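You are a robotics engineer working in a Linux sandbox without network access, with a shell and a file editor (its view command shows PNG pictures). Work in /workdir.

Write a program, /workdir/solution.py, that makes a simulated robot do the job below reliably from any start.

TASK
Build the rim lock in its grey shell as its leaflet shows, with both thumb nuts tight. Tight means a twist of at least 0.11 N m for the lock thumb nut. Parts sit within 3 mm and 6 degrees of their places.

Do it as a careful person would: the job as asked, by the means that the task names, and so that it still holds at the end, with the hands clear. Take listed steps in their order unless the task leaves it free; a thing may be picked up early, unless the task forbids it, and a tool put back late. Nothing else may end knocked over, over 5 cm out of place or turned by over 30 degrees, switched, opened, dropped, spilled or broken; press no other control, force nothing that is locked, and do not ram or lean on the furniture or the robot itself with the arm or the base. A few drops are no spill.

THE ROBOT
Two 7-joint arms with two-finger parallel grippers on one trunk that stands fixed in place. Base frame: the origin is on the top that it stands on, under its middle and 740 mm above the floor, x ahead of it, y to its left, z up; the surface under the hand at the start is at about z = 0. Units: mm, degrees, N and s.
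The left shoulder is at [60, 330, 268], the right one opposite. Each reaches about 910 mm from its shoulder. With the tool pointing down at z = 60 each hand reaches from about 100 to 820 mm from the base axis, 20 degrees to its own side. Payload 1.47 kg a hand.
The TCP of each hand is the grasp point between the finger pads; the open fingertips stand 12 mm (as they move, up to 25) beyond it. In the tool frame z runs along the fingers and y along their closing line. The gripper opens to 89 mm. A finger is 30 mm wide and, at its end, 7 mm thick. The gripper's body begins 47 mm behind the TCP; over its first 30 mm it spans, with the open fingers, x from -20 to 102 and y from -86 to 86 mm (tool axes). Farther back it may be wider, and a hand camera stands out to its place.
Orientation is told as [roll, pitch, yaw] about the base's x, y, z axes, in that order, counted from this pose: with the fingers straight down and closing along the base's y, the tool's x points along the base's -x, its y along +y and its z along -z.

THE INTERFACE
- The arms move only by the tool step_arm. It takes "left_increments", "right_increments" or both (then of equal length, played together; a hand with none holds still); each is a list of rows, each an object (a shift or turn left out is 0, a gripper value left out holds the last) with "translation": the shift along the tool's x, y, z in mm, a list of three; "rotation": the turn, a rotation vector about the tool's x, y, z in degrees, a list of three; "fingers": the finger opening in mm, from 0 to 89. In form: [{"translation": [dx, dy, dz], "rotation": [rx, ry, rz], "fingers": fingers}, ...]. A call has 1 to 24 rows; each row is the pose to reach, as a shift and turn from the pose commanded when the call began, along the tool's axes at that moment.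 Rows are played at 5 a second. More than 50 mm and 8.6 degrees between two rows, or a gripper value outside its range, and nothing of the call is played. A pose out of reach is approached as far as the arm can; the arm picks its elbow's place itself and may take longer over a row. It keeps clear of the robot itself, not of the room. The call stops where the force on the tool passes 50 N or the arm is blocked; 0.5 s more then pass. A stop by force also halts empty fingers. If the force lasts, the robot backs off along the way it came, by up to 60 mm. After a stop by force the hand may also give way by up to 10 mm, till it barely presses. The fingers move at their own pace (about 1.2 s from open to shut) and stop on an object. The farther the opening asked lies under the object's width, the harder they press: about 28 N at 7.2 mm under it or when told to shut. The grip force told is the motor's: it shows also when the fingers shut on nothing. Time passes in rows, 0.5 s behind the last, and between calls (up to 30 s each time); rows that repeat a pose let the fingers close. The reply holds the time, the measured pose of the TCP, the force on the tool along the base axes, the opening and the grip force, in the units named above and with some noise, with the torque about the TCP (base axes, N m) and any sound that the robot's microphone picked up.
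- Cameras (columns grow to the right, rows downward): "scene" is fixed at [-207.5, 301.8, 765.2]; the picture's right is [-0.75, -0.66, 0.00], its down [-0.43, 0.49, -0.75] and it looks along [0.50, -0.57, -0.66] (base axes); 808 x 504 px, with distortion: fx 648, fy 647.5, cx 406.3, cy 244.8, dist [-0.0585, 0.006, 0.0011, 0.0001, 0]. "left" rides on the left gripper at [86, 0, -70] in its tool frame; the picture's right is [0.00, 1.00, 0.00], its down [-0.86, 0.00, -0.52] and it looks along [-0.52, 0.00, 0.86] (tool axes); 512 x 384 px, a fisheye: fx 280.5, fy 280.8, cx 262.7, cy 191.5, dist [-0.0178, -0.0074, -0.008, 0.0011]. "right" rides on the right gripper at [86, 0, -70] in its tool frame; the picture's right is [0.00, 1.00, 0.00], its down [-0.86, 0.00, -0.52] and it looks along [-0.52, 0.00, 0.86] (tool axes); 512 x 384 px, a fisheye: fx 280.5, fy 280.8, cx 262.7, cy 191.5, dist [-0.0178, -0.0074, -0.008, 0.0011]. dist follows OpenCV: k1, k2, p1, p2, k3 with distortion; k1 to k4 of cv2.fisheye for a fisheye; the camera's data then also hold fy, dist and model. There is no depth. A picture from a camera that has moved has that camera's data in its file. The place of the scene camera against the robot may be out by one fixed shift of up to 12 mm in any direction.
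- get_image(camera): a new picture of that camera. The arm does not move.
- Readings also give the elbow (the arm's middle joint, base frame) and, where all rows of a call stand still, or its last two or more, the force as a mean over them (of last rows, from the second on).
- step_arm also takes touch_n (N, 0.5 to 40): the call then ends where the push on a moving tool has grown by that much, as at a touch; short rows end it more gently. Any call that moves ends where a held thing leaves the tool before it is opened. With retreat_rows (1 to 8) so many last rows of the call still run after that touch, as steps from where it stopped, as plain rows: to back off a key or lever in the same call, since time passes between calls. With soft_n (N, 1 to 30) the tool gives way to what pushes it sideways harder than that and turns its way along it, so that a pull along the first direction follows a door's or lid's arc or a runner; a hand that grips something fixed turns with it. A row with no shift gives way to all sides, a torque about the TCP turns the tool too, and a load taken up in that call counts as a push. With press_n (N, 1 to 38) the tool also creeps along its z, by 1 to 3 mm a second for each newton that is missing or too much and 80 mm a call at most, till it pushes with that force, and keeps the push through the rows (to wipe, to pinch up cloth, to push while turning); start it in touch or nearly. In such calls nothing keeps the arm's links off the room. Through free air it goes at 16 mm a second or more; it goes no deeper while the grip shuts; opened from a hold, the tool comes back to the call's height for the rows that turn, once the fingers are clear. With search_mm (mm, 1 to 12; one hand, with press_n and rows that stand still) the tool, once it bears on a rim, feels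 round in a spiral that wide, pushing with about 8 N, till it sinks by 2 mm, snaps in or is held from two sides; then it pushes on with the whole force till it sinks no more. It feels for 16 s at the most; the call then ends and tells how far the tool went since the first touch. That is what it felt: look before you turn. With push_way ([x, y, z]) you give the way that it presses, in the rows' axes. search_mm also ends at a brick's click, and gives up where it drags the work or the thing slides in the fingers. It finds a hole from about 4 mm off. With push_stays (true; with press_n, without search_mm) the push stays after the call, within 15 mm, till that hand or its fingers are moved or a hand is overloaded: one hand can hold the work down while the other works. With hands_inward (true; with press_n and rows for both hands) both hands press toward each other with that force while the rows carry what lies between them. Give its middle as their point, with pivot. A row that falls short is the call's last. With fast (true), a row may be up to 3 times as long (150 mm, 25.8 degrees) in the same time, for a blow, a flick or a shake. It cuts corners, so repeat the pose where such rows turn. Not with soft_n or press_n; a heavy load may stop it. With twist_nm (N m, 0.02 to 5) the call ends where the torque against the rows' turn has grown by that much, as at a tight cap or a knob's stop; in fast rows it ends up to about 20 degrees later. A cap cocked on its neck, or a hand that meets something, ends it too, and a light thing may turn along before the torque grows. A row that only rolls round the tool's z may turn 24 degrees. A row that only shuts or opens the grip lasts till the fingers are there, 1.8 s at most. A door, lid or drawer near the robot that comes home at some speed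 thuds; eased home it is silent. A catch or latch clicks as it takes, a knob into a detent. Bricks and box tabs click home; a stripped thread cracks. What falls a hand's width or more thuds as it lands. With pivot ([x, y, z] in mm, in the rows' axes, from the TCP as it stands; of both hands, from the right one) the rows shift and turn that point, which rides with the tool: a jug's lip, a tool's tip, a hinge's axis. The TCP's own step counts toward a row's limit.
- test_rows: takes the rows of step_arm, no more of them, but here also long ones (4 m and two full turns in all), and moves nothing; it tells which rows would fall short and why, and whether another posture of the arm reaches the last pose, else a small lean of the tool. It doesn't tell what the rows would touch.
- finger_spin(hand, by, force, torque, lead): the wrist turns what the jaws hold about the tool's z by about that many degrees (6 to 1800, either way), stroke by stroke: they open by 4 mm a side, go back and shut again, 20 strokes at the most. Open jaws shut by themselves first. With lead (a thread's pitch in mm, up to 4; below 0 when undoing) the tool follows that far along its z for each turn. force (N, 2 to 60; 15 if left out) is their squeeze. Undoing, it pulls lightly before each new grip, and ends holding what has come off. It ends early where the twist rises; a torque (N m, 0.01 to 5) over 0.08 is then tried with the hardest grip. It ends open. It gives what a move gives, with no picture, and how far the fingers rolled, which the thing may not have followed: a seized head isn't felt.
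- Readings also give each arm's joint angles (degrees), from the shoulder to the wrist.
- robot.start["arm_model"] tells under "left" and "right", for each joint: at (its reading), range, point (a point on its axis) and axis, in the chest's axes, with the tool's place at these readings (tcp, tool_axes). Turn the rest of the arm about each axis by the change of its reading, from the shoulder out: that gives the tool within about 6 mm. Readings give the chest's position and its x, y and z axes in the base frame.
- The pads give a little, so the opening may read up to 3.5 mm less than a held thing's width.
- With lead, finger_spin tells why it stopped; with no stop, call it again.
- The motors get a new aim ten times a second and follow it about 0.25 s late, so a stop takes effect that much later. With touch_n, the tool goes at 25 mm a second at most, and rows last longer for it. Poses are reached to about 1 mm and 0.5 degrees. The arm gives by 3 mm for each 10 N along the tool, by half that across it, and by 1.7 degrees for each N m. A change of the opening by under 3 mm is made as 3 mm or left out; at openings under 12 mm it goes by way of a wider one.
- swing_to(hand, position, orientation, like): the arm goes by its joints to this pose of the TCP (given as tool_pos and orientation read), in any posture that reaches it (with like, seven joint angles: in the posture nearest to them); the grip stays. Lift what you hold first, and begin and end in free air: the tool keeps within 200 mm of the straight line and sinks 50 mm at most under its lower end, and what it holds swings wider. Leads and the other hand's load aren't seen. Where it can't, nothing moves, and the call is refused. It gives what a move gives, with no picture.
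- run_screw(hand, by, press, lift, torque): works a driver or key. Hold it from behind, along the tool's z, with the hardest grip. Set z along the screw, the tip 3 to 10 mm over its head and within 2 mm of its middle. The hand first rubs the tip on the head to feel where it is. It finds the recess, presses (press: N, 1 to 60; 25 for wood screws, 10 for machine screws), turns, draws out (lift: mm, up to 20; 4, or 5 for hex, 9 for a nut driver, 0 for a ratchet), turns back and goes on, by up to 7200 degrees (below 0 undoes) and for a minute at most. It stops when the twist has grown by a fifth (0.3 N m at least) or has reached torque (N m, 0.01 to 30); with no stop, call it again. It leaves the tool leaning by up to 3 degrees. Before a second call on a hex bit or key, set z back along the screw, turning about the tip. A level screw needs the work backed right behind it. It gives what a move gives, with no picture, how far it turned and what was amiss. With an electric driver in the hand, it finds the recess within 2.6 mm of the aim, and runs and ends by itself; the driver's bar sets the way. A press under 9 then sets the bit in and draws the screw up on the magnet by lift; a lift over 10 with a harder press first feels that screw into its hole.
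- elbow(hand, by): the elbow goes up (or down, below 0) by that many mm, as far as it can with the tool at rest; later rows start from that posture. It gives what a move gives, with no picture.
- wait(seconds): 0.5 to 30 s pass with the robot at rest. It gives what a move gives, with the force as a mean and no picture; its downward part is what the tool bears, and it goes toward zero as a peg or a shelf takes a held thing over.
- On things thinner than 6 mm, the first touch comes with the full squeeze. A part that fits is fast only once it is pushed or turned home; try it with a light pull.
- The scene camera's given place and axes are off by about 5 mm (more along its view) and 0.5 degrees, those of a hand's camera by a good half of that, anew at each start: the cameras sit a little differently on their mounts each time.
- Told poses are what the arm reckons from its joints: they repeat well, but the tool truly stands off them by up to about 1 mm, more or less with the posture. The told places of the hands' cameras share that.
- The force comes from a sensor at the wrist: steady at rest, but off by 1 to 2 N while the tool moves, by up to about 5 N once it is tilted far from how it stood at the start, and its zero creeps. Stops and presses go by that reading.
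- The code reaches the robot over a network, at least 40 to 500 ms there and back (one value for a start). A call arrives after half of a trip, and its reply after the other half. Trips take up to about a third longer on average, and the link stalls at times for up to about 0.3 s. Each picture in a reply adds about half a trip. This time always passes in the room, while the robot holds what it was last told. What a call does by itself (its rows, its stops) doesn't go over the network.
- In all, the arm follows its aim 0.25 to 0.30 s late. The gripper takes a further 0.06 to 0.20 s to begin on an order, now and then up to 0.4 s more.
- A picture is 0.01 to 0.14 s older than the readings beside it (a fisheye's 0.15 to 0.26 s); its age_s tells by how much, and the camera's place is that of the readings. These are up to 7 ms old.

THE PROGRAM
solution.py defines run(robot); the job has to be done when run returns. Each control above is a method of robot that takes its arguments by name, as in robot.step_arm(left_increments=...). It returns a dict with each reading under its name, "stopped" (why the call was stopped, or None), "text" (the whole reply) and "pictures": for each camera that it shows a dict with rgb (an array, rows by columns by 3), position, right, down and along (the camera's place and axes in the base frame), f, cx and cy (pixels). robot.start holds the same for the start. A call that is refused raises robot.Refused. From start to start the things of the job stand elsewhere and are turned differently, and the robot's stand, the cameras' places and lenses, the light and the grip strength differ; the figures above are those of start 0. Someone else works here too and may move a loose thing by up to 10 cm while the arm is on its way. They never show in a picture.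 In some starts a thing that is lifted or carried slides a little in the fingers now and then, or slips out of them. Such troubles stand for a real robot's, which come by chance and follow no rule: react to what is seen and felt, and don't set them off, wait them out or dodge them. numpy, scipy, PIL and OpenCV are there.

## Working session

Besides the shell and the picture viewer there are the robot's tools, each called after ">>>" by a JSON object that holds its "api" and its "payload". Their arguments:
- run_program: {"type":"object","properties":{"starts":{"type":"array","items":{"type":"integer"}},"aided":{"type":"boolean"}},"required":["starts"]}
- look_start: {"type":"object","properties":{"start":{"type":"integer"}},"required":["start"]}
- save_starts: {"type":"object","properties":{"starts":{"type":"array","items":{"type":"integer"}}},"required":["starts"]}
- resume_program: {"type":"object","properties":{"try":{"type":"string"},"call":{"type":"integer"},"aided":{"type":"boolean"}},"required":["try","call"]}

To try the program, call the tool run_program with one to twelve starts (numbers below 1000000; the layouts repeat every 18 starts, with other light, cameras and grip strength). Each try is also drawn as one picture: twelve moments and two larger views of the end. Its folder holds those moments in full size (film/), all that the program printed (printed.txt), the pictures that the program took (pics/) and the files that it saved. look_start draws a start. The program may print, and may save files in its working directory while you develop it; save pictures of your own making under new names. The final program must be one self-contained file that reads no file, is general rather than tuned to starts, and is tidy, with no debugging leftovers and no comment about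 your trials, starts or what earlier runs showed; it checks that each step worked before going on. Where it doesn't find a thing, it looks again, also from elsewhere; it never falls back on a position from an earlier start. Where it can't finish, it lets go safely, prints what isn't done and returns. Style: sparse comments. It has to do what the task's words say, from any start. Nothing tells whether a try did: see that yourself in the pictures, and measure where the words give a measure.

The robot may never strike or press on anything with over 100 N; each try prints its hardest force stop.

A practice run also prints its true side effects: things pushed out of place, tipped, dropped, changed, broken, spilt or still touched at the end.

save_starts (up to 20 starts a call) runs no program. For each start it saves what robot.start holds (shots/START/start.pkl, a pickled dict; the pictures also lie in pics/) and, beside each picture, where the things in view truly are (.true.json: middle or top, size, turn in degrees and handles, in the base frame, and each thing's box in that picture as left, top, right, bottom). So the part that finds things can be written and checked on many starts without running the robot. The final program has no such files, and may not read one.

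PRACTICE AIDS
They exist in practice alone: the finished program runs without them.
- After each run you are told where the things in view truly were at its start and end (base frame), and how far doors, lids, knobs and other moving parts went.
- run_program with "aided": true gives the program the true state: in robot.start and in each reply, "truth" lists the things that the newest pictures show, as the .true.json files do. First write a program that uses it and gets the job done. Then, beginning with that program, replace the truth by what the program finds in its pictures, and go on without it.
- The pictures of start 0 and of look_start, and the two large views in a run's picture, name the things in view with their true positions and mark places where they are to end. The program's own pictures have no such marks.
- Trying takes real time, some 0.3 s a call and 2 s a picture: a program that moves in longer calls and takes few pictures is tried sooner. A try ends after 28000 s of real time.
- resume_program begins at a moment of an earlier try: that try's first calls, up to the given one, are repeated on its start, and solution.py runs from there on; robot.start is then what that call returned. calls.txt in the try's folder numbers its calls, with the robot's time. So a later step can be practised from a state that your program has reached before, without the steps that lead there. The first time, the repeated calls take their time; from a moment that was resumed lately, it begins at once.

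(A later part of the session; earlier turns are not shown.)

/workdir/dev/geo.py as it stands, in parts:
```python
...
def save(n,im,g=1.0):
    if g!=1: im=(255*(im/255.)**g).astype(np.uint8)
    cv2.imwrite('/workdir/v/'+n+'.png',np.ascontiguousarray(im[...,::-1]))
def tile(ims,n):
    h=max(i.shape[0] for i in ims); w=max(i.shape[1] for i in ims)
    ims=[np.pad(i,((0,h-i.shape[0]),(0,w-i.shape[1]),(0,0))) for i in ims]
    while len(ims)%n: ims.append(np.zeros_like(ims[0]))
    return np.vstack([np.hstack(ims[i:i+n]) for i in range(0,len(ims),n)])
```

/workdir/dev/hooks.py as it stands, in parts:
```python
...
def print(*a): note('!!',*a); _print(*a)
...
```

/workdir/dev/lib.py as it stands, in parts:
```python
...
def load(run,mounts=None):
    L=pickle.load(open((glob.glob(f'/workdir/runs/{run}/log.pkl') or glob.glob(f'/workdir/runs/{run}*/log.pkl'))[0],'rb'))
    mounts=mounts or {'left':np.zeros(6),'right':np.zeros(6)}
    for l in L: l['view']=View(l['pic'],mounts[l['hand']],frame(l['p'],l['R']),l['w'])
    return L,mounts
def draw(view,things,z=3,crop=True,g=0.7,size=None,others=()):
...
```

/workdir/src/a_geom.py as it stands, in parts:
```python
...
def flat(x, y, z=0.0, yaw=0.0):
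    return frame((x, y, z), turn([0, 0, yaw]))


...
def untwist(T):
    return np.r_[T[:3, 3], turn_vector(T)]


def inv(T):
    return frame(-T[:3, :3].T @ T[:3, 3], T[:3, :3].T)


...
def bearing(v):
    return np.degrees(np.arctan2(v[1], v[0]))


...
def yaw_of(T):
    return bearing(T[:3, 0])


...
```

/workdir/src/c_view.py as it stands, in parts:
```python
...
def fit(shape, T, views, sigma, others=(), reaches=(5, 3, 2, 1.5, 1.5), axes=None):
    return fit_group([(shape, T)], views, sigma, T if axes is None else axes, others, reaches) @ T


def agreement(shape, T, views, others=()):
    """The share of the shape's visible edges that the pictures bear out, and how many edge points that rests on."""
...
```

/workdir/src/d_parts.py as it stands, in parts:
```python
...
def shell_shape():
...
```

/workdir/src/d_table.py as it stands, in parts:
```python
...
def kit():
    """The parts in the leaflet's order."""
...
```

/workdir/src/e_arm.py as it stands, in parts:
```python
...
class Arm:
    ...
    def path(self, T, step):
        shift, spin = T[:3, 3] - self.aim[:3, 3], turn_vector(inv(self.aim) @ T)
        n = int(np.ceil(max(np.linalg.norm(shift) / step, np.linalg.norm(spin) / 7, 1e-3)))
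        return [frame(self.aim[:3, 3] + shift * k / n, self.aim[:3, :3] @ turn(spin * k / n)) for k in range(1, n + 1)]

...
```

```bash
cd /workdir && cat src/g_find.py
```

```text
# ---------------------------------------------------------------- finding the parts

BENCH = (-60, -860), (800, 300)
SURE = 1.0


class Finder(Bench):
    """Looks the bench over and finds the things on it."""

    def polar(self, arm, azimuth, radius, z, lean):
        return frame(arm.base + heading(azimuth) * radius + UP * z, tool(azimuth + 180, lean))

    def make_room(self):
        for arm in (self.idle, self.arm):
            arm.line(raised(arm.aim, max(0, 370 - arm.aim[2, 3])), step=45, rest=0)
        T = self.polar(self.idle, 45, 330, 420, 0)
        self.idle.swing(T, self.idle.posture(T))

    def survey(self, offset=0):
        """New views of the whole bench from high above."""
        places = [(a, 250, 320, 12) for a in (-75, -30, 15, 60)] + [(a, 470, 320, 22) for a in (65, 35, 5, -25, -55)]
        self.views = []
        for azimuth, *rest in places:
            T = self.polar(self.arm, azimuth + offset, *rest)
            if self.arm.aim[2, 3] < 300:
                self.travel(T)
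            elif not self.hop(T, self.arm.posture(T), swing=True):
                continue
            self.views.append(self.arm.look())
        self.tint = table_tint(self.views)

    def sweep(self):
        """New views of the whole bench from as low as is safe."""
        points, views = self.obstacles(), []
        for k, (radius, step) in enumerate(((170, 45), (330, 27), (490, 19), (640, 15))):
            for azimuth in np.arange(-100, 85, step)[::(-1) ** k]:
                point = self.arm.base + heading(azimuth) * radius
                if np.all((point[:2] > BENCH[0]) & (point[:2] < BENCH[1])):
                    for _, _, T in itertools.islice(self.viewpoints(point, 230, points), 1):
                        self.travel(T)
                        views.append(self.arm.look())
        return views

    def find_shell(self):
        shape = self.shell.shape
        found = Chart(self.views, self.tint, *BENCH, 20, 4, self.posts).matches(shape, [flat(0, 0, 22, a) for a in range(0, 360, 6)], 1)
        if not found or found[0][0] < 0.55:
            return False
        poses = [fit(shape, found[0][1] @ flat(0, 0, 0, a), self.views, (9, 9, 0, 0, 0, 5), reaches=(7, 5, 3, 2)) for a in (0, 180)]
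        self.shell.pose = max(poses, key=lambda T: self.merit(shape, T, self.views, (), ()))
        return True

    def paper_chart(self, known):
        chart = Chart(self.views, self.tint, (-200, -900), (900, 640), 2, 4, known)
        chart.layers[PAPER] = ramp(cv2.blur(chart.layers[PAPER], (11, 11)), 0.03, 0.2) * ramp(chart.layers[BARE], 0.8, 0.4)
        return chart

    def find_leaflets(self):
        """The nearest leaflet is fitted with its slope; any other big sheet counts as a block of its height."""
        shape, known = leaflet_shape(), self.posts + [self.shell.cloud]
        self.tall = []
        for score, T in self.paper_chart(known).matches(shape, [flat(0, 0, 0, a) for a in range(0, 360, 3)], 1):
            if score > 0.5:
                self.tall.append(apply(fit(shape, T, self.views, (8, 8, 0, 0, 0, 3), reaches=(9, 7, 5, 3, 2)), leaflet_skin()))
        chart = self.paper_chart(known + self.tall)
        rest = chart.points[::3, ::3][ndimage.binary_opening(chart.layers[PAPER] > 0.6, np.ones((13, 13)))[::3, ::3]]
        self.blocks = np.vstack([rest + UP * z for z in range(10, 275, 22)])

    def measure_shell(self):
        """Views the shell from all round and feels its floor, which also tells how the camera sits on the hand."""
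        arm, shell = self.arm, self.shell
        centre, points, views = shell.pose[:3, 3] + UP * 10, self.obstacles(), []
        out = bearing(centre - arm.base) + 180
        for spin, pitch, roll in ((-100, 0, 0), (-100, 25, 0), (-55, -10, 0), (0, -15, 0), (0, 15, 0), (0, 5, 20), (0, 5, -20),
                                  (50, 10, 0), (100, -15, 0), (100, 25, 0), (100, 0, 0)):
            T = viewing(centre, tool(out + spin, pitch, roll), 185, 25)
            if arm.posture(T) is not None and self.is_free(T, points, 15, 85):
                self.travel(T)
                views.append(self.arm.look())
        shell.pose = calibrate(shell.shape, shell.pose, views, 3)
        T = min((shell.pose @ frame((50, 0, reach_of_tips(0)), tool(a)) for a in range(0, 360, 90)), key=lambda T: gap(arm.aim, T)[1] +
                500 * (not self.can_work_at(T)))
        arm.grip(0, 1)
        self.travel(raised(T, 60))
        if arm.feel(raised(T, 7), 4) or arm.feel(raised(T, -6)):
            miss = arm.pose[2, 3] - T[2, 3]
            note("floor", miss, arm.mount)  # DEBUG
            if abs(miss) < 3:
                shell.pose = calibrate(shell.shape, raised(shell.pose, miss), views, 0, (3, 2, 1.5, 1.5))
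        self.move(raised(T, 60), fingers=89)
        note("calibrated", len(views), arm.mount, shell.pose[:3, 3], yaw_of(shell.pose), agreement(shell.shape, shell.pose, views))  # DEBUG

    def merit(self, shape, T, views, others, known):
        """How well colours and edges in the views bear out the shape at T, from 0 to 2."""
        scores, weights = np.array([likeness(shape, T, view, self.tint, known) for view in views]).T
        return scores @ weights / (weights.sum() + 10) + agreement(shape, T, views, others)[0]

    def refine(self, part, T, views, reaches=(6, 4, 3, 2, 1.5, 1.5)):
        tilt = part.tilts
        return fit(part.shape, T, views, (4, 4, 0.3 + tilt, tilt, tilt, 8 * (part.period > 1)), self.things(part), reaches, axes=frame(T[:3, 3]))

    def search(self, part, views, low, high, cell, known):
        """The likeliest places of the part in this area, as (merit, pose), best first."""
        found, others = [], self.things(part)
        for rest in part.rests:
            chart = Chart(views, self.tint, low, high, rest[2, 3] + part.face, cell * (1 + (part.length > 140)), known)
            step = min(30, int(700 / part.length))
            for _, T in chart.matches(part.shape, [flat(0, 0, 0, a) @ rest for a in range(0, part.period, step)], 5):
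                point = T[:3, 3] + UP * part.face
                near = [view for view in views if view.shows(view.pixels(point))]
                near = sorted(near, key=lambda view: np.linalg.norm(view.eye - point))[:4]
                if near:
                    poses = [self.refine(part, frame(T[:3, 3], turn(UP * a) @ T[:3, :3]), near) for a in part.doubts]
                    found.append(max(((self.merit(part.shape, P, near, others, known), P) for P in poses), key=lambda pair: pair[0]))
        return sorted(found, key=lambda pair: -pair[0])

    def clouds(self, *but):
        return self.posts + self.tall + [part.cloud for part in self.located(*but)]

    def spot_parts(self):
        """Rough places for all parts, the plainest first."""
        for part in sorted(self.parts, key=lambda part: -part.length * (1 + 2 * (part.period == 90))):
            if not part.seated:
                found = self.search(part, self.views, *BENCH, 2, self.clouds(part))
                part.pose = found[0][1] if found and found[0][0] > 0.9 else None
        note("spotted", [part.name for part in self.parts if part.pose is None], "missing")  # DEBUG

    def inspect(self, point):
        """Views a point closely from two sides."""
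        options = list(self.viewpoints(point, 170, self.obstacles()))
        if not options:
            raise Trouble("there is no place from which to see it")
        first = min(options, key=lambda o: abs(o[0] - 70) + 3 * abs(o[1]))
        second = min(options, key=lambda o: abs(o[0] + 70) + 3 * abs(o[1]) + 500 * (o is first))
        views = []
        for _, _, T in sorted((first, second), key=lambda o: gap(self.arm.aim, o[2])[1]):
            self.travel(T)
            views.append(self.arm.look())
        return views

    def recognise(self, part, views, point):
        """Looks for the part in close views of a point."""
        known = self.posts + self.tall + [other.cloud for other in self.located(part) if np.linalg.norm(other.middle - point) > 25]
        found = self.search(part, views, point[:2] - 130, point[:2] + 130, 1.5, known)
        note("  recognise", [(m, *T[:3, 3]) for m, T in found[:2]])  # DEBUG
        found = [(merit - np.linalg.norm(apply(T, part.centre) - point) / 1000, T) for merit, T in found if merit > SURE]
        part.pose = max(found, key=lambda pair: pair[0])[1] if found else None
        return bool(found)

    def guesses(self, part):
        """Places where the part may be, with ever more effort."""
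        if part.pose is not None:
            yield part.middle
        self.survey(10)
        self.spot_parts()
        if part.pose is not None:
            yield part.middle
        views = self.sweep()
        for merit, T in self.search(part, views, *BENCH, 2, self.posts + self.tall + [self.shell.cloud])[:3]:
            if merit > 0.8:
                yield apply(T, part.centre)

    def find(self, part):
        """Fixes the part's pose from close by. Returns the views that show it."""
        for point in self.guesses(part):
            for _ in range(2):
                views = self.inspect(point)
                if not self.recognise(part, views, point):
                    break
                if np.linalg.norm(part.middle - point) < 40:
                    return views
                point = part.middle
        raise Trouble(f"the {part.name} is not to be found")

    def clutter(self, views, low, high, *but):
        """A chart's points at table height and which of them hold something unknown."""
        chart = Chart(self.views + views, self.tint, low, high, 1, 3, self.posts + [part.cloud for part in self.located(*but)])
        taken = ndimage.binary_erosion(ndimage.binary_opening(chart.seen & (chart.layers[BARE] < 0.4), np.ones((3, 3))))
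        return chart, taken
```

```bash
cd /workdir && cat src/h_work.py
```

```text
# ---------------------------------------------------------------- choosing a grip

LEANS = (0, 12, -12, 22, -22, 32, -32)


class Plan:
    """A grip in use. approach is the tool's pose in the part's frame as the fingers come, hold once they have shut."""

    def __init__(self, grip, extra, skew, lean):
        self.grip, self.key, self.lean = grip, (grip.across + extra + skew, lean), lean
        self.approach, self.hold = grip.hold(extra + skew, lean), grip.hold(extra, lean)
        self.span = grip.width / np.cos(np.radians(skew)) + 28 * abs(np.tan(np.radians(skew)))
        self.cost = abs(lean) / 4 + abs(skew) / 2
        self.opening, self.seat = None, None


class Planner(Finder):
    """Chooses how to take a part and where to put it."""

    def around(self, T, *but):
        points = self.obstacles(*but)
        return points[np.linalg.norm(points[:, :2] - T[:2, 3], axis=1) < 300]

    def wrist_cost(self, T):
        return (wrist_turn(self.arm.base, T) / 80) ** 2

    def seat_for(self, part, plan, points):
        """The best of the part's equal seats for this grip and its cost; no seat if the grip won't do in the shell."""
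        if plan.grip.spare is not None and not (plan.lean and part.is_nut):
            tools = [(self.shell.pose @ seat @ plan.hold, seat) for seat in part.seats()]
            for T, seat in sorted(tools, key=lambda pair: self.wrist_cost(pair[0]))[:3]:
                if self.can_work_at(T) and room_for(raised(T, part.drop), plan.grip.width + 2 * plan.grip.spare, points) > -1.2:
                    return seat, self.wrist_cost(T)
        return None, 100 if part.period == 90 else 15

    def neighbours(self, part, views):
        """The known things near a part, and the unknown ones as columns."""
        points = self.around(part.pose, part)
        if part.pose[2, 3] > 5:
            return points
        chart, taken = self.clutter(views, part.middle[:2] - 90, part.middle[:2] + 90)
        feet = chart.points[taken]
        for other in self.located():
            feet = feet[np.min([other.shape.depth(apply(inv(other.pose), feet + UP * z)) for z in (0, 10)], 0) > 4]
        return np.vstack([points] + [feet + UP * z for z in (1, 10, 20, 30, 38)])

    def choose(self, part, views, failed):
        """The cheapest way to take the part from where it lies."""
        near, inside, best = self.neighbours(part, views), self.around(self.shell.pose, part), None
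        plans = [Plan(grip, extra, skew, lean) for grip in part.grips for extra in grip.turns for lean in LEANS
                 for skew in ((0,) if grip.turns is AROUND else (0, 15, -15, 28, -28))]
        for plan in plans:
            plan.cost += self.wrist_cost(part.pose @ plan.approach) + 3 * (part.name == "cover") * abs(heading(plan.key[0] - 18)[1])
            plan.cost += sum(25 * np.exp(-(wrap(plan.key[0] - turned) / 25) ** 2 - ((plan.lean - lean) / 8) ** 2) for turned, lean in failed)
        for plan in sorted(plans, key=lambda plan: plan.cost):
            grip, T = plan.grip, part.pose @ plan.approach
            if best and plan.cost > best.cost:
                break
            if plan.span > 82 or lowest(T, grip.width, 4) < 12 or not self.can_work_at(T):
                continue
            low = T if grip.floor is None else raised(T, grip.floor - grip.tip + 1)
            for spare in (5, 2.5):
                plan.opening = plan.span + 2 * spare
                room = min(room_for(pose, plan.opening, near) for pose in (low, backed(T, 20), backed(T, 45)))
                if room > 1.5:
                    break
            plan.seat, cost = self.seat_for(part, plan, inside)
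            plan.cost += cost + max(0, 6 - room) / 2 + (room < 0.5) * (20 - 3 * room)
            if not best or plan.cost < best.cost:
                best = plan
        if not best:
            raise Trouble(f"the {part.name} is out of reach")
        note("  plan", best.key, "cost", best.cost, "opening", best.opening, "seat", best.seat is not None)  # DEBUG
        return best

    def free_places(self, part, avoid):
        """Poses on bare table from which the held part is easily taken again, best first."""
        chart, taken = self.clutter([], *BENCH)
        spots = chart.points[::6, ::6].reshape(-1, 3) * (1, 1, 0)
        room = 3 * ndimage.distance_transform_edt(~taken & chart.seen)[::6, ::6].ravel() - part.length / 2
        points = self.obstacles()
        room = np.minimum(room, spatial.cKDTree(points[::4, :2]).query(spots[:, :2])[0] - part.length / 2)
        cost = np.abs(np.linalg.norm(spots - self.arm.base, axis=1) - 380) / 40 + np.linalg.norm(spots - self.arm.aim[:3, 3], axis=1) / 120
        cost += np.maximum(0, 45 - room) / 3 + 100 * (room < 15) + sum(100 * (np.linalg.norm(spots - spot, axis=1) < 50) for spot in avoid)
        grip, inside = part.grips[0], self.around(self.shell.pose)
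        again = [plan for plan in (Plan(grip, extra, 0, 0) for extra in grip.turns[::max(1, len(grip.turns) // 4)]) if self.seat_for(part, plan, inside)[0] is not None]
        for spot in spots[np.argsort(cost)[:40]]:
            poses = [flat(*spot, a) @ frame(-part.centre * (1, 1, 0)) for a in range(0, 360, 20)]
            for P in sorted(poses, key=lambda P: self.wrist_cost(P @ inv(self.inside)) + min([self.wrist_cost(P @ plan.hold) for plan in again] or [0]))[:4]:
                T = P @ inv(self.inside)
                if self.can_work_at(T) and min(room_for(pose, self.arm.width + 12, points) for pose in (T, backed(T, 45))) > 8:
                    yield P
                    break


# ---------------------------------------------------------------- picking and placing

class Worker(Planner):
    """Takes the parts up and sets them in."""

    def holds(self):
        return self.held is not None and self.arm.width > self.plan.grip.width - 4

    def pick(self, part, plan, views):
        arm, grip = self.arm, plan.grip
        self.travel(backed(part.pose @ plan.approach, 45))
        view = arm.look()
        pose = self.refine(part, part.pose, views + [view])
        pose = fit(part.shape, pose, [view], (0.3, 0.3, 0, 0, 0, 0), self.things(part), (3, 2, 1.5))
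        merit = self.merit(part.shape, pose, [view], self.things(part), ())
        note("  pick", merit, truth_error(self, part))  # DEBUG
        if merit < 0.6:
            raise Trouble(f"the {part.name} is no longer where it was")
        part.pose, T = pose, pose @ plan.approach
        self.move(arm.toward(backed(T, 32)), rest=4, fingers=plan.opening)
        if grip.floor is None:
            if arm.feel(backed(T, 20), 4) or arm.feel(T):
                raise Trouble(f"the fingers met something above the {part.name}")
        else:
            low = raised(T, grip.floor - grip.tip)
            touched = arm.feel(backed(low, 8), 4) or arm.feel(low) or arm.feel(raised(low, -4))
            miss = arm.pose[2, 3] - reach_of_tips(arm.width) + reach_of_tips(grip.width) - low[2, 3]
            note("  floor", touched, miss)  # DEBUG
            if miss > 3:
                raise Trouble(f"the fingers met something above the {part.name}")
            if touched and not plan.lean:
                part.pose, T = raised(part.pose, miss), raised(T, miss)
        arm.settle(T)
        if gap(arm.pose, T)[0] > 2:
            raise Trouble(f"the hand does not get to the {part.name}")
        arm.grip(max(grip.width - 8, 0), 4)
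        note("  width", arm.width)  # DEBUG
        if not -3.5 < arm.width - grip.width < 2.5:
            raise Trouble(f"the {part.name} is not between the fingers")
        self.held, self.plan, self.inside = part, plan, inv(arm.pose) @ T @ inv(plan.hold)
        self.move(raised(arm.aim, 8), rest=0, step=8)
        self.move(backed(arm.aim, 40), rest=0)

    def see_held(self, view):
        """Updates how the part sits in the fingers."""
        part, hand = self.held, view.hand
        if not self.holds():
            raise Trouble(f"the {part.name} has slipped out")
        axes = hand @ frame((0, 0, reach_of_tips(self.arm.width) - 5))
        pose = fit(part.shape, hand @ self.inside, [view], (1.5, 0.5, 0.15, 0.5, 1.5, 0.7), axes=axes, reaches=(7, 5, 3, 2, 1.5, 1.5))
        note("    in hand", untwist(inv(axes) @ pose @ inv(hand @ self.inside) @ axes), agreement(part.shape, pose, [view]), truth_in_hand(self, pose))  # DEBUG
        self.inside, part.pose = inv(hand) @ pose, pose

    def see_shell(self, views, *but):
        """Updates the pose of the shell with all that sits in it."""
        seated = [part for part in self.parts if part.seated and part not in but]
        group = [self.shell] + [part for part in seated if part.name == "cover"]
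        others = [part.thing for part in (*seated, *but) if part not in group]
        motion = fit_group([part.thing for part in group], views, (2, 2, 0, 0, 0, 1), self.shell.pose, others, (5, 3, 2, 1.5, 1.5))
        for part in (self.shell, *seated):
            part.pose = motion @ part.pose
        note("    shell", self.shell.pose[:2, 3], yaw_of(self.shell.pose), agreement(*group[-1].thing, views, others))  # DEBUG

    def target(self):
        part, seat = self.held, self.plan.seat
        if part.period == 90:
            follower = self.named["follower"]
            return follower.pose @ inv(follower.seat) @ seat
        return self.shell.pose @ seat

    def over(self, height):
        """The tool's pose that holds the part this high over its seat."""
        return raised(self.target(), height) @ inv(self.inside)

    def line_up(self, part, heights):
        arm = self.arm
        for k, height in enumerate(heights):
            self.move(arm.toward(self.over(height)), rest=0)
            view = arm.look()
            self.see_held(view)
            self.see_shell([view], part)
            if k and gap(arm.pose, self.over(height))[0] < 0.4:
                break
        arm.settle(self.over(heights[-1]))

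    def height(self):
        return self.arm.pose[2, 3] - self.over(0)[2, 3]

    def set_in(self, part):
        arm, near = self.arm, part.clears + 4
        self.travel(self.over(max(near + 15, 45 - part.seat[2, 3])))
        for attempt in range(3):
            self.line_up(part, (near + 15, near, near))
            for force in (3, 9):
                arm.feel(self.over(-3), force=force)
                note("  down", self.height(), untwist(inv(self.over(0)) @ arm.pose)[:2], arm.force)  # DEBUG
                if not self.holds():
                    raise Trouble(f"the {part.name} has slipped out")
                if self.height() < part.drop + 1.3:
                    return
            self.move(raised(arm.aim, near - self.height()), step=6)
        raise Trouble(f"the {part.name} does not go in")

    def let_go(self, pose, spare):
        arm, part = self.arm, self.held
        arm.play([raised(arm.aim, 0.3)] * 4, self.plan.grip.width + 2 * spare)
        self.held, part.pose = None, pose
        self.back_off()

    def back_off(self):
        arm = self.arm
        arm.aim = arm.pose
        arm.line(backed(arm.aim, 48), rest=0, step=12)
        arm.grip(89, 1)

    def put_down(self, part):
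        """Sets the held part on a free spot of the table."""
        arm, tried = self.arm, []
        self.see_held(arm.look())
        for _ in range(3):
            for P in itertools.islice(self.free_places(part, tried), 1):
                T = P @ inv(self.inside)
                self.travel(raised(T, 45))
                if not arm.feel(raised(T, 8), 4):
                    arm.feel(raised(T, -4))
                note("  put down", P[:2, 3], arm.pose[2, 3] - T[2, 3])  # DEBUG
                if arm.pose[2, 3] < T[2, 3] + 4:
                    return self.let_go(P, 5)
                tried.append(P[:3, 3])
                self.move(raised(T, 45))
        raise Trouble(f"there is no room for the {part.name}")

    def tighten(self, part):
        arm = self.arm
        for _ in range(4):
            reply = self.link.call("finger_spin", hand=arm.name, by=1800, torque=0.16, lead=1.0, force=15)
            note({k: v for k, v in reply.items() if not k.startswith(("left", "right", "chest", "text", "truth", "pictures"))}, arm.pose[:3, 3] - self.over(0)[:3, 3])  # DEBUG
            arm.aim = arm.pose
            if reply["stopped"]:
                break

    def check(self, part):
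        """Whether the part sits in its place, seen from two sides."""
        seat = part.pose
        views = self.inspect(part.middle)
        before = self.shell.pose
        self.see_shell(views, part)
        seat = self.shell.pose @ inv(before) @ seat
        others = self.things(part)
        part.pose = fit(part.shape, seat, views, (2, 2, 2, 2, 2, 4 * (not part.is_nut)), others, (6, 4, 3, 2, 1.5, 1.5))
        error = untwist(inv(seat) @ part.pose)
        note("  check", error, self.merit(part.shape, part.pose, views, others, ()), agreement(part.shape, part.pose, views, others), truth_error(self, part))  # DEBUG
        return np.linalg.norm(error[:3]) < 2.2 and np.linalg.norm(error[3:]) < 4.5

    def recover(self):
        """Empties the hand and gets it clear."""
        if self.holds():
            self.arm.aim = self.arm.pose
            self.arm.line(raised(self.arm.aim, max(0, 45 - self.held.pose[2, 3])), step=10)
            self.put_down(self.held)
        else:
            if self.held:
                self.held.pose = flat(*(self.arm.pose @ self.inside)[:2, 3])
            self.held = None
            self.arm.aim = self.arm.pose
            self.arm.grip(self.arm.width + 6, 3)
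            self.back_off()

    def install(self, part):
        failed = []
        for _ in range(8):
            try:
                views = self.find(part)
                plan = self.choose(part, views, failed)
                failed.append(plan.key)
                self.pick(part, plan, views)
                failed.clear()
                if plan.seat is None:
                    self.put_down(part)
                    continue
                self.set_in(part)
                if part.is_nut:
                    self.tighten(part)
                self.let_go(self.target(), plan.grip.spare)
                part.seated = self.check(part)
                if part.seated:
                    return
                return  # DEBUG
            except Trouble as trouble:
                print(f"{trouble}; trying again")
                self.recover()
        raise Trouble(f"the {part.name} is not in its place")

    def build(self):
        self.make_room()
        for offset in (0, 15, -15):
            self.survey(offset)
            if self.find_shell():
                break
        else:
            raise Trouble("the shell is not to be found")
        self.find_leaflets()
        self.measure_shell()
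        self.spot_parts()
        for part in self.parts:
            note("==", part.name, self.link.readings["time_s"], len(LOG)); TAG[0] = part.name  # DEBUG
            self.install(part)
            part.seated = True  # DEBUG


def run(robot):
    worker = Worker(robot)
    try:
        worker.build()
    except Trouble as trouble:
        print(f"Not done: {trouble}.")
    finally:  # DEBUG
        dump()  # DEBUG
```

```bash
cd /workdir && cat dev/hooks.py dev/lib.py
```

```text
import pickle, time
LOG=[]; TAG=['']; TRUTH={}
np.set_printoptions(precision=2,suppress=True,linewidth=200)
def _fmt(x):
    if isinstance(x,(float,np.floating)): return f'{x:.2f}'
    if isinstance(x,(tuple,list,np.ndarray)): return '('+' '.join(_fmt(y) for y in x)+')'
    return str(x)
def note(*a):
    with open('notes.txt','a') as f: f.write(' '.join(_fmt(x) for x in a)+'\n')
_print=print
def print(*a): note('!!',*a); _print(*a)
def log_view(self,r):
    T=self.pose
    LOG.append(dict(tag=TAG[0],hand=self.name,pic=r['pictures'][self.name],p=T[:3,3],R=T[:3,:3],w=self.width,q=self.joints,truth=r.get('truth'),mount=self.mount.copy(),t=self.link.readings['time_s']))
def dump(): pickle.dump(LOG,open('log.pkl','wb'))
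TRUE_NAME={'dead bolt':'dead bolt','brass lever':'brass lock lever','black lever':'black lock lever','copper lever':'copper lock lever','latch bolt':'latch bolt','follower':'lock follower','latch spring':'latch spring','cover':'lock cover','knob':'door knob','first thumb nut':'lock thumb nut','second thumb nut':'lock thumb nut'}
def true_things(l):
    tr=l['truth'] or []
    return tr['things'] if isinstance(tr,dict) else tr
def truth_error(b,part):
    c=[t for t in true_things(LOG[-1]) if t['name']==TRUE_NAME[part.name]]
    if not c: return ''
    t=min(c,key=lambda t:np.linalg.norm(t['centre']-part.middle))
    return f"[#{len(LOG)-1} true {t['centre']} yaw {t['yaw']} tilt {t['tilt']} | est {part.middle.round(1)} {yaw_of(part.pose):.1f}]"
def truth_in_hand(b,pose):
    part=b.held; c=[t for t in true_things(LOG[-1]) if t['name']==TRUE_NAME[part.name]]
    if not c: return ''
    m=apply(pose,part.centre); t=min(c,key=lambda t:np.linalg.norm(t['centre']-m))
    return f"[#{len(LOG)-1} d {(t['centre']-m).round(1)} dyaw {wrap(t['yaw']-yaw_of(pose)):.0f} tilt {t['tilt']}/{tilt_of(pose):.1f}]"
def dump():
    for l in LOG:
        l['pic']=dict(l['pic']); 
    pickle.dump(LOG,open('log.pkl','wb'))
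import glob,pickle,json,sys,time
for _f in sorted(glob.glob('/workdir/src/*.py')): exec(compile(open(_f).read(),_f,'exec'))
from geo import save,tile,grid
np.set_printoptions(precision=2,suppress=True,linewidth=160)
def load(run,mounts=None):
    L=pickle.load(open((glob.glob(f'/workdir/runs/{run}/log.pkl') or glob.glob(f'/workdir/runs/{run}*/log.pkl'))[0],'rb'))
    mounts=mounts or {'left':np.zeros(6),'right':np.zeros(6)}
    for l in L: l['view']=View(l['pic'],mounts[l['hand']],frame(l['p'],l['R']),l['w'])
    return L,mounts
def draw(view,things,z=3,crop=True,g=0.7,size=None,others=()):
    pts=[]
    for i,(s,T) in enumerate(things):
        _,P,uv,n=view.edges(s,T,[t for j,t in enumerate(things) if j!=i]+list(others)); pts.append(uv)
    allp=np.vstack(pts); h,w=view.rgb.shape[:2]
    x0,y0,x1,y1=0,0,w,h
    if crop and len(allp):
        x0,y0=np.maximum(allp.min(0)-12,0).astype(int); x1,y1=np.minimum(allp.max(0)+12,(w,h)).astype(int)
    if size: z=size/max(x1-x0,y1-y0)
    im=cv2.resize((255*(view.rgb[y0:y1,x0:x1]/255.)**g).astype(np.uint8),None,fx=z,fy=z,interpolation=cv2.INTER_CUBIC)
    cols=[(255,0,255),(0,255,255),(255,0,0),(0,255,0),(0,0,255),(255,255,0)]
    for i,uv in enumerate(pts):
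        for u,v in (uv-(x0,y0)+0.5)*z-0.5: cv2.circle(im,(int(round(u)),int(round(v))),1,cols[i%6],-1)
    return im
def fitdims(make,prm,free,sets,reaches=(4,3,2,2,1.5,1.5),psig=(5,5,0.0,0,0,5)):
    """sets: list of [T, views]; per-view slack is free"""
    prm=dict(prm); counts=[]; orig=Shape.count
    def rec(self,l): counts.append(orig(self,l)); return counts[-1]
    Shape.count=rec; make(**prm)
    def build(p):
        it=iter(counts); Shape.count=lambda self,l: next(it); s=make(**p); return s
    views=[v for _,vs in sets for v in vs]; nf=len(free); p0=dict(prm)
    sigma=np.r_[[3.]*nf,list(psig)*len(sets),([0.25]*3+[0.04]*3)*len(views)]
    for reach in reaches:
        s=build(prm); ds=[build({**prm,k:prm[k]+0.01}) for k in free]; rows=[];offs=[];ws=[]; i=0
        for j,(T,vs) in enumerate(sets):
            for v in vs:
                idx,P,uv,n=v.edges(s,T)
                if len(P):
                    off,st=v.nearest_edges(uv,n,reach); pull=v.pull(P,uv,n); J=np.zeros((len(P),len(sigma))); eye=apply(inv(T),v.eye)
                    for k,d in enumerate(ds):
                        e=d.edges(eye)[0]
                        if len(e)==len(s.edges(eye)[0]): J[:,k]=np.sum((apply(T,e[idx])-P)/0.01*pull,1)
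                    J[:,nf+6*j:nf+6*j+6]=motion_rows(P,pull,T); o=nf+6*len(sets)+6*i; J[:,o:o+6]=-motion_rows(P,pull,v.pose)
                    rows.append(J);offs.append(off);ws.append(edge_weight(st))
                i+=1
        state=np.r_[[prm[k]-p0[k] for k in free],np.zeros(6*len(sets)),np.concatenate([v.slack for v in views])]
        st=robust_step(np.vstack(rows),np.concatenate(offs),np.concatenate(ws),state,sigma,reach/2)
        for k,key in enumerate(free): prm[key]+=st[k]
        for j in range(len(sets)): sets[j][0]=sets[j][0]@twist(st[nf+6*j:nf+6*j+6])
        for i,v in enumerate(views): o=nf+6*len(sets)+6*i; v.slack+=st[o:o+6]
    Shape.count=orig
    print({k:round(float(prm[k]),2) for k in free})
    return prm
SHORT={'dead bolt':'dead bolt','brass lock lever':'brass lever','black lock lever':'black lever','copper lock lever':'copper lever','latch bolt':'latch','lock follower':'follower','latch spring':'spring','lock cover':'cover','door knob':'knob','lock thumb nut':'nut','rim lock leaflet':'leaflet'}
def high(n): return load(f'01[01]_start{n}/'[:-1]+'/..' if 0 else (f'010_start{n}' if n<9 else f'011_start{n}'))
def truths(L):
    th={}
    for l in L:
        tr=l['truth'] or []
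        for t in (tr['things'] if isinstance(tr,dict) else tr):
            if t['name'] in SHORT and not any(u['name']==t['name'] and np.linalg.norm(np.subtract(u['centre'],t['centre']))<5 for u in th.values()): th[len(th)]=t
    return [(SHORT[t['name']],t) for t in th.values()]
def note(*a): print(*a)
class FakeRobot:
    class Refused(Exception): pass
    def __init__(s,n): s.start=pickle.load(open(f'/workdir/shots/{n%18}/start.pkl','rb'))
```

```bash
cd /workdir && ls runs/016_start0 v | head -60; cut -c1-220 runs/016_start0/notes.txt | head -90
```

```text
runs/016_start0:
calls.txt
film
film.png
log.pkl
notes.txt
pics
printed.txt
solution.py

v:
a.png
b.png
leaf.png
m0.png
m1.png
m2.png
floor 0.09 (-0.08 1.40 1.32 -0.42 -0.39 -0.03)
calibrated 11 (-0.09 1.44 1.24 -0.42 -0.38 -0.03) (350.66 -250.01 22.14) -90.05 (0.71 8770)
spotted () missing
== dead bolt 86.50 20
  recognise ((1.36 433.98 -25.06 -0.13) (0.29 332.65 -27.19 0.06))
  plan (180 0) cost 3.61 opening 49.20 seat True
  pick 1.73 [#22 true [433.0, -25.0, 9.0] yaw 108.0 tilt 0 | est [433.9 -24.7   8.1] 107.6]
  width 38.70
    in hand (-0.35 0.28 0.04 -0.09 -1.75 0.15) (0.86 178) [#23 d [-0.  -0.1  0.2] dyaw -0 tilt 0/1.9]
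    shell (349.87 -249.49) -90.07 (0.70 603)
    in hand (0.01 -0.01 0.07 -0.05 0.03 -0.06) (0.84 179) [#24 d [ 0.7 -0.2  0.1] dyaw -0 tilt 2/0.2]
    shell (349.77 -249.38) -90.05 (0.71 624)
    in hand (-0.03 0.03 0.05 0.04 0.05 0.01) (0.85 179) [#25 d [ 0.7 -0.2  0.1] dyaw -0 tilt 2/0.2]
    shell (349.74 -249.37) -90.06 (0.70 624)
  down 16.41 (0.52 0.33) (0.80 -0.10 -2.00)
  down 0.81 (-0.41 -0.22) (0.40 -0.40 -2.10)
    shell (349.24 -249.82) -89.93 (0.47 1315)
  check (0.30 0.98 3.92 0.18 -0.53 0.03) 1.36 (0.56 559) [#27 true [322.0, -219.0, 31.0] yaw -90.0 tilt 0 | est [ 322.2 -219.4   34.3] -89.9]
== brass lever 172.10 28
  recognise ((1.57 310.98 -30.58 16.62) (0.94 309.91 -47.67 16.47))
  plan (90 0) cost 1.05 opening 34.30 seat True
  pick 1.73 [#30 true [311.0, -31.0, 18.0] yaw -94.0 tilt 0 | est [311.  -30.6  18.1] -93.6]
  floor True -0.44
  width 23.90
    in hand (-0.75 0.54 -0.00 -0.03 -0.62 -0.08) (0.78 106) [#31 d [-0.9 -0.1 -0.3] dyaw 0 tilt 0/0.5]
    shell (351.08 -249.61) -90.05 (0.72 499)
    in hand (0.00 0.04 -0.01 -0.01 -0.01 -0.06) (0.80 106) [#32 d [-0.7 -0.3 -0.4] dyaw 0 tilt 0/0.1]
    shell (350.55 -249.73) -90.12 (0.70 483)
    in hand (0.01 -0.00 -0.01 0.01 0.03 -0.01) (0.80 106) [#33 d [-0.2 -0.2  0.1] dyaw -0 tilt 0/0.0]
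    shell (350.63 -249.71) -90.12 (0.72 480)
  down 9.06 (-0.02 0.16) (0.10 -0.20 0.20)
    shell (349.26 -250.25) -90.03 (0.50 1364)
  check (-2.55 0.91 5.17 1.49 3.02 -0.32) 1.35 (0.57 336) [#35 true [321.0, -243.0, 27.0] yaw -88.0 tilt 0 | est [ 321.3 -240.7   31.8] -88.4]
== black lever 225.60 36
  recognise ((1.24 266.69 -27.96 16.04) (0.84 261.57 -27.64 0.11))
  plan (90 0) cost 0.95 opening 34.30 seat True
  pick 1.22 [#38 true [267.0, -28.0, 18.0] yaw -93.0 tilt 0 | est [266.7 -28.   17.5] -92.6]
  floor True 0.23
  width 23.90
    in hand (1.56 0.82 -0.01 -0.08 -1.56 -0.04) (0.53 102) [#39 d [-0.9 -1.6 -0.7] dyaw -0 tilt 0/1.7]
    shell (351.00 -249.60) -90.00 (0.69 550)
    in hand (-0.91 0.11 0.03 -0.03 1.36 -0.09) (0.56 102) [#40 d [-0.4 -0.3 -0.1] dyaw 0 tilt 2/1.4]
    shell (350.82 -249.59) -90.08 (0.72 495)
    in hand (0.09 -0.03 0.02 0.03 0.22 0.15) (0.57 102) [#41 d [-1.1 -0.1 -0. ] dyaw 0 tilt 1/0.6]
    shell (350.86 -249.82) -90.08 (0.69 487)
  down 6.10 (0.06 0.17) (0.00 -0.40 0.30)
    shell (349.74 -249.56) -90.06 (0.54 1359)
  check (0.89 0.46 -0.94 -0.13 0.59 0.44) 0.68 (0.47 57) [#43 true [322.0, -243.0, 30.0] yaw -91.0 tilt 0 | est [ 322.2 -243.3   28.7] -89.6]
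== copper lever 281.10 44
  recognise ((1.54 214.74 -30.69 16.25) (0.82 207.30 -30.92 0.17))
  plan (90 0) cost 0.93 opening 34.30 seat True
  pick 1.72 [#46 true [215.0, -30.0, 18.0] yaw -90.0 tilt 0 | est [214.7 -30.7  17.8] -90.0]
  floor True 0.27
  width 23.90
    in hand (0.67 0.11 -0.02 -0.02 -0.47 0.09) (0.82 105) [#47 d [-1.  -0.4 -0.3] dyaw -0 tilt 0/0.6]
    shell (350.83 -249.13) -89.56 (0.51 303)
    in hand (0.12 -0.02 -0.01 -0.02 -0.09 -0.09) (0.79 105) [#48 d [-0.4 -0.  -0.4] dyaw -0 tilt 1/0.1]
    shell (351.05 -248.21) -90.13 (0.11 407)
    in hand (0.03 -0.00 -0.02 0.02 0.04 0.04) (0.79 105) [#49 d [-1.1 -0.3 -0.3] dyaw -0 tilt 1/0.1]
    shell (351.18 -247.04) -90.28 (0.13 235)
  down 25.52 (0.54 -1.71) (0.50 -0.10 0.30)
  down 25.42 (0.57 -1.67) (0.30 -0.10 0.20)
    in hand (-0.59 0.08 -0.02 0.13 -1.45 0.16) (0.63 105) [#50 d [-0.9  0.3  1.3] dyaw -0 tilt 6/1.9]
    shell (351.18 -247.04) -90.28 (0.00 0)
    in hand (-0.03 0.03 -0.01 0.17 -0.21 -0.12) (0.65 104) [#51 d [-1.3  0.3  0.7] dyaw 1 tilt 6/1.5]
    shell (351.18 -247.04) -90.28 (0.00 0)
!! stopped on the way; trying again
    in hand (-0.06 -0.01 -0.01 0.19 -0.59 -0.10) (0.71 105) [#52 d [-1.   0.6  1.5] dyaw -0 tilt 6/1.5]
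  put down (138.00 76.00) 0.84
  recognise ((1.59 137.39 77.43 0.11) (0.62 131.09 80.17 16.26))
  plan (90 0) cost 0.84 opening 34.30 seat True
  pick 1.76 [#55 true [138.0, 77.0, 2.0] yaw -100.0 tilt 0 | est [137.4  77.4   1.6] -100.0]
  floor True 0.04
  width 23.90
!! stopped on the way; trying again
    in hand (0.22 1.16 0.03 -0.12 -0.02 -0.19) (0.81 105) [#56 d [-0.2  0.3 -0.6] dyaw 0 tilt 0/0.2]
  put down (138.00 76.00) -0.08
  recognise ((1.59 137.84 77.35 0.04) (0.62 130.90 78.90 16.28))
  plan (90 0) cost 0.84 opening 34.30 seat True
  pick 1.77 [#59 true [138.0, 77.0, 2.0] yaw -100.0 tilt 0 | est [137.8  77.3   1.5] -100.1]
  floor True 0.57
  width 23.90
!! stopped on the way; trying again
    in hand (0.25 1.31 0.01 -0.17 0.23 0.12) (0.79 105) [#60 d [-0.8  0.5  0. ] dyaw -1 tilt 1/0.4]
  put down (138.00 76.00) 0.19
  recognise ((1.62 137.48 78.02 -0.12) (0.62 130.48 79.67 16.16))
  plan (90 0) cost 0.84 opening 34.30 seat True
  pick 1.77 [#63 true [138.0, 77.0, 2.0] yaw -100.0 tilt 0 | est [137.5  78.    1.4] -100.0]
  floor True 0.61
  width 23.90
```

View /workdir/start0/pics/000_scene.png

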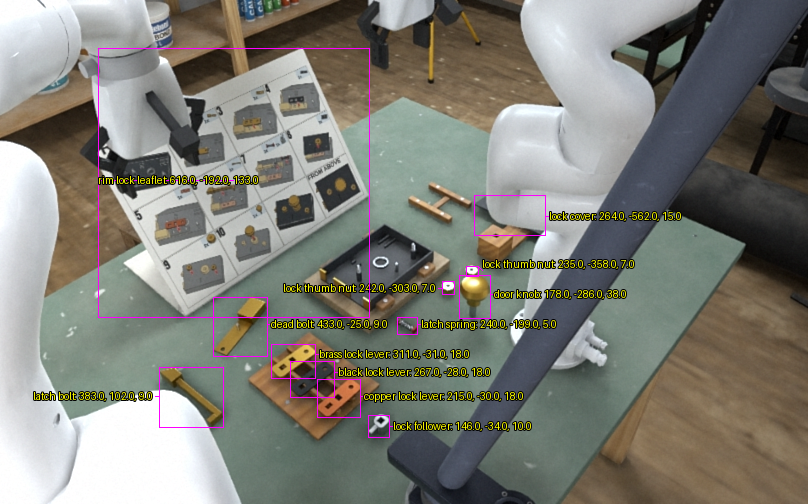

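```bash
cd /workdir && cat > dev/u1.py <<'E'
import sys; sys.path.insert(0,'/workdir/dev')
from lib import *
L,m=load('016_start0'); m['right'][:]=L[-1]['mount']
sh=shell_shape(); S=flat(350.66,-250.01,22.14,-90.05)
P=kit()
ims=[]
for i in (26,27,34,35,47,48):
    v=L[i]['view']; print(i,L[i]['p'],L[i]['w'],L[i]['t'],L[i]['pic'].get('age_s'),agreement(sh,S,[v]), untwist(inv(S)@fit(sh,S,[v],(3,3,3,1,1,1))))
    ims.append(draw(v,[(sh,S),(P[0].shape,S@P[0].seat)],size=640))
save(tile(ims,3))
E
python dev/u1.py; sed -n 1,30p dev/geo.py | grep -n "def save\|def tile\|def grid" -A6 | head -30
```

```text
26 [ 327.1 -231.7  114.3] 88.9 166.4 0.188 (np.float64(0.6579113906413985), 788) [-0.46 -0.11  0.24 -0.19  0.02 -0.09]
27 [ 315.7 -205.8  114.7] 88.9 172.1 0.203 (np.float64(0.19879611923552096), 588) [ 0.62 -1.59 -0.07  0.09  0.03 -0.07]
34 [ 326.3 -256.1  111.1] 88.4 219.8 0.186 (np.float64(0.6428050671268127), 702) [-0.33  0.2   0.44 -0.24  0.11 -0.01]
35 [ 317.2 -229.7  110.7] 88.4 225.6 0.192 (np.float64(0.21792067960682637), 669) [ 0.48 -1.39 -0.07  0.17 -0.07 -0.03]
47 [ 321.2 -240.9   87.2] 23.9 312.0 0.209 (np.float64(0.5391086432530289), 630) [-0.49  0.2   0.2  -0.03  0.04 -0.02]
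48 [ 321.6 -241.7   71.3] 23.9 314.1 0.196 (np.float64(0.5563599215966446), 562) [-0.55 -0.01  0.25  0.04  0.   -0.05]
19:def grid(im,hw,hh,res,step=10):
20-    im=im.copy()
21-    for x in range(-int(hw//step)*step,int(hw)+1,step):
22-        X=int((x+hw)/res); cv2.line(im,(X,0),(X,8),(255,255,0),1); cv2.putText(im,str(x),(X-8,20),0,0.35,(255,255,0),1)
23-        for y in range(-int(hh//step)*step,int(hh)+1,step):
24-            Y=int((hh-y)/res); cv2.circle(im,(X,Y),1,(0,255,255),-1)
25-    for y in range(-int(hh//step)*step,int(hh)+1,step):
--
28:def save(n,im,g=1.0):
29-    if g!=1: im=(255*(im/255.)**g).astype(np.uint8)
30-    cv2.imwrite('/workdir/v/'+n+'.png',np.ascontiguousarray(im[...,::-1]))Traceback (most recent call last):
  File "/workdir/dev/u1.py", line 10, in <module>
    save(tile(ims,3))
    ~~~~^^^^^^^^^^^^^
TypeError: save() missing 1 required positional argument: 'im'
```

```bash
cd /workdir && cat > dev/u1.py <<'E'
import sys; sys.path.insert(0,'/workdir/dev')
from lib import *
L,m=load('016_start0'); m['right'][:]=L[-1]['mount']
sh=shell_shape(); S=flat(350.66,-250.01,22.14,-90.05)
P=kit()
ims=[]
for i in list(range(9,20))+[23,24,26,27,31,32,34,35,42,43,47,48]:
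    v=L[i]['view']; T=fit(sh,S,[v],(3,3,3,.01,.01,1)); print(i,L[i]['p'],np.round(bearing(L[i]['R'][:,0])),np.round(L[i]['q']),round(agreement(sh,T,[v])[0],2), (T[:3,3]-S[:3,3]), round(yaw_of(T),2), L[i]['pic']['position']-v.told[:3,3])
for i in (26,27,34,35,47,48):
    v=L[i]['view'];ims.append(draw(v,[(sh,S),(P[0].shape,S@P[0].seat)],size=640))
save('a',tile(ims,3))
E
python dev/u1.py
```

```text
9 [ 354.2 -243.7  129.6] -85.0 [ 16. -24.  -0. 158.  -0.  46. 102.] 0.81 [-1.32 -0.23  0.11] -90.12 [-0.2  1.3  0.1]
10 [ 350.4 -203.2  117.3] -85.0 [ 36.  -9.   0. 147. -25.  59. 138.] 0.81 [-1.61  0.14 -0.14] -90.0 [0.25 0.64 0.3 ]
11 [ 362.  -257.4  130.3] -40.0 [ 10. -18.  -1. 151.   9.  53.  43.] 0.73 [-0.93 -0.45  0.43] -90.03 [ 0.26  0.87 -0.53]
12 [ 372.1 -247.4  128.4] 15.0 [ 16.  -8.  -1. 142.  -0.  61.   0.] 0.71 [-0.44 -0.37 -0.06] -90.0 [ 0.21  1.15 -0.11]
13 [ 323.3 -259.9  124.8] 15.0 [ 15. -46.  -1. 177.  -1.  34.   0.] 0.82 [-0.4  -0.57  0.  ] -90.07 [0.15 1.08 0.04]
14 [ 331.1 -223.2  122.9] 15.0 [ 33. -24.   1. 160. -27.  50.  39.] 0.77 [-0.5  -0.24 -0.15] -90.06 [0.05 1.31 0.16]
15 [ 348.5 -287.7  123.3] 15.0 [ -3. -24.  -1. 160.  27.  50. -38.] 0.8 [-0.22 -0.55  0.09] -90.0 [ 0.09  0.95 -0.03]
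16 [ 344.8 -273.3  126.8] 65.0 [  7. -32.  -1. 165.  12.  42. -67.] 0.8 [ 0.09  0.13 -0.05] -90.06 [0.07 1.08 0.16]
17 [ 347.3 -235.3  128.5] 115.0 [ 27. -24.   0. 159. -20.  48. -74.] 0.68 [-0.18  0.72 -0.12] -90.08 [-0.01  1.38  0.02]
18 [ 375.  -295.2  117.5] 115.0 [  -5.   -9.   -2.  147.   25.   59. -138.] 0.8 [-0.03  0.63  0.1 ] -90.07 [-0.11  1.36  0.03]
19 [ 358.  -258.6  129.8] 115.0 [  14.  -24.   -0.  158.   -0.   46. -101.] 0.78 [-0.1   0.79 -0.17] -90.12 [-0.21  1.26  0.05]
23 [ 322.5 -185.    95.2] -180.0 [  30.  -20.   -1.  161.   -1.   38. -150.] 0.6 [-0.81  0.54  0.05] -90.07 [-0.26  1.19 -0.2 ]
24 [ 322.5 -185.    79.6] -180.0 [  31.  -16.   -3.  161.    0.   36. -152.] 0.64 [-0.92  0.65  0.08] -90.05 [-0.29  1.04  0.03]
26 [ 327.1 -231.7  114.3] 113.0 [ 20. -27.   0. 163.   0.  44. -93.] 0.7 [-0.1   0.44  0.17] -90.13 [-0.17  1.35  0.  ]
27 [ 315.7 -205.8  114.7] -67.0 [ 24. -27.   2. 163.   1.  44.  92.] 0.73 [-1.57 -0.6  -0.06] -90.11 [ 0.09  0.74 -0.05]
31 [ 321.  -241.5   86.7] 93.0 [ 19. -24.  -1. 167.  -1.  37. -73.] 0.68 [0.37 0.41 0.26] -90.09 [-0.47  1.33 -0.15]
32 [ 319.9 -241.4   70.8] 91.0 [ 20. -21.  -1. 167.   0.  33. -73.] 0.66 [-0.16  0.3   0.34] -90.13 [ 0.04  1.44 -0.15]
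34 [ 326.3 -256.1  111.1] 108.0 [ 16. -28.  -1. 165.  -0.  44. -92.] 0.72 [0.21 0.34 0.35] -90.06 [-0.3   1.54 -0.15]
35 [ 317.2 -229.7  110.7] -72.0 [ 19. -28.   2. 164.   1.  44.  92.] 0.74 [-1.37 -0.47 -0.07] -90.08 [-0.03  0.78  0.  ]
42 [ 327.2 -256.1  113.2] 108.0 [ 16. -28.  -1. 164.  -0.  44. -93.] 0.7 [-0.02  0.66  0.03] -90.03 [-0.13  1.13  0.1 ]
43 [ 318.9 -228.8  113.8] -72.0 [ 19. -28.   2. 164.   1.  44.  92.] 0.75 [-1.05 -0.12  0.11] -90.09 [-0.16  0.73 -0.35]
47 [ 321.2 -240.9   87.2] 91.0 [ 19. -24.  -0. 166.  -0.  38. -72.] 0.65 [0.19 0.5  0.21] -90.08 [-0.04  1.07  0.1 ]
48 [ 321.6 -241.7   71.3] 91.0 [ 20. -21.  -1. 167.   0.  33. -73.] 0.66 [-0.    0.55  0.27] -90.1 [0.14 0.93 0.05]
```

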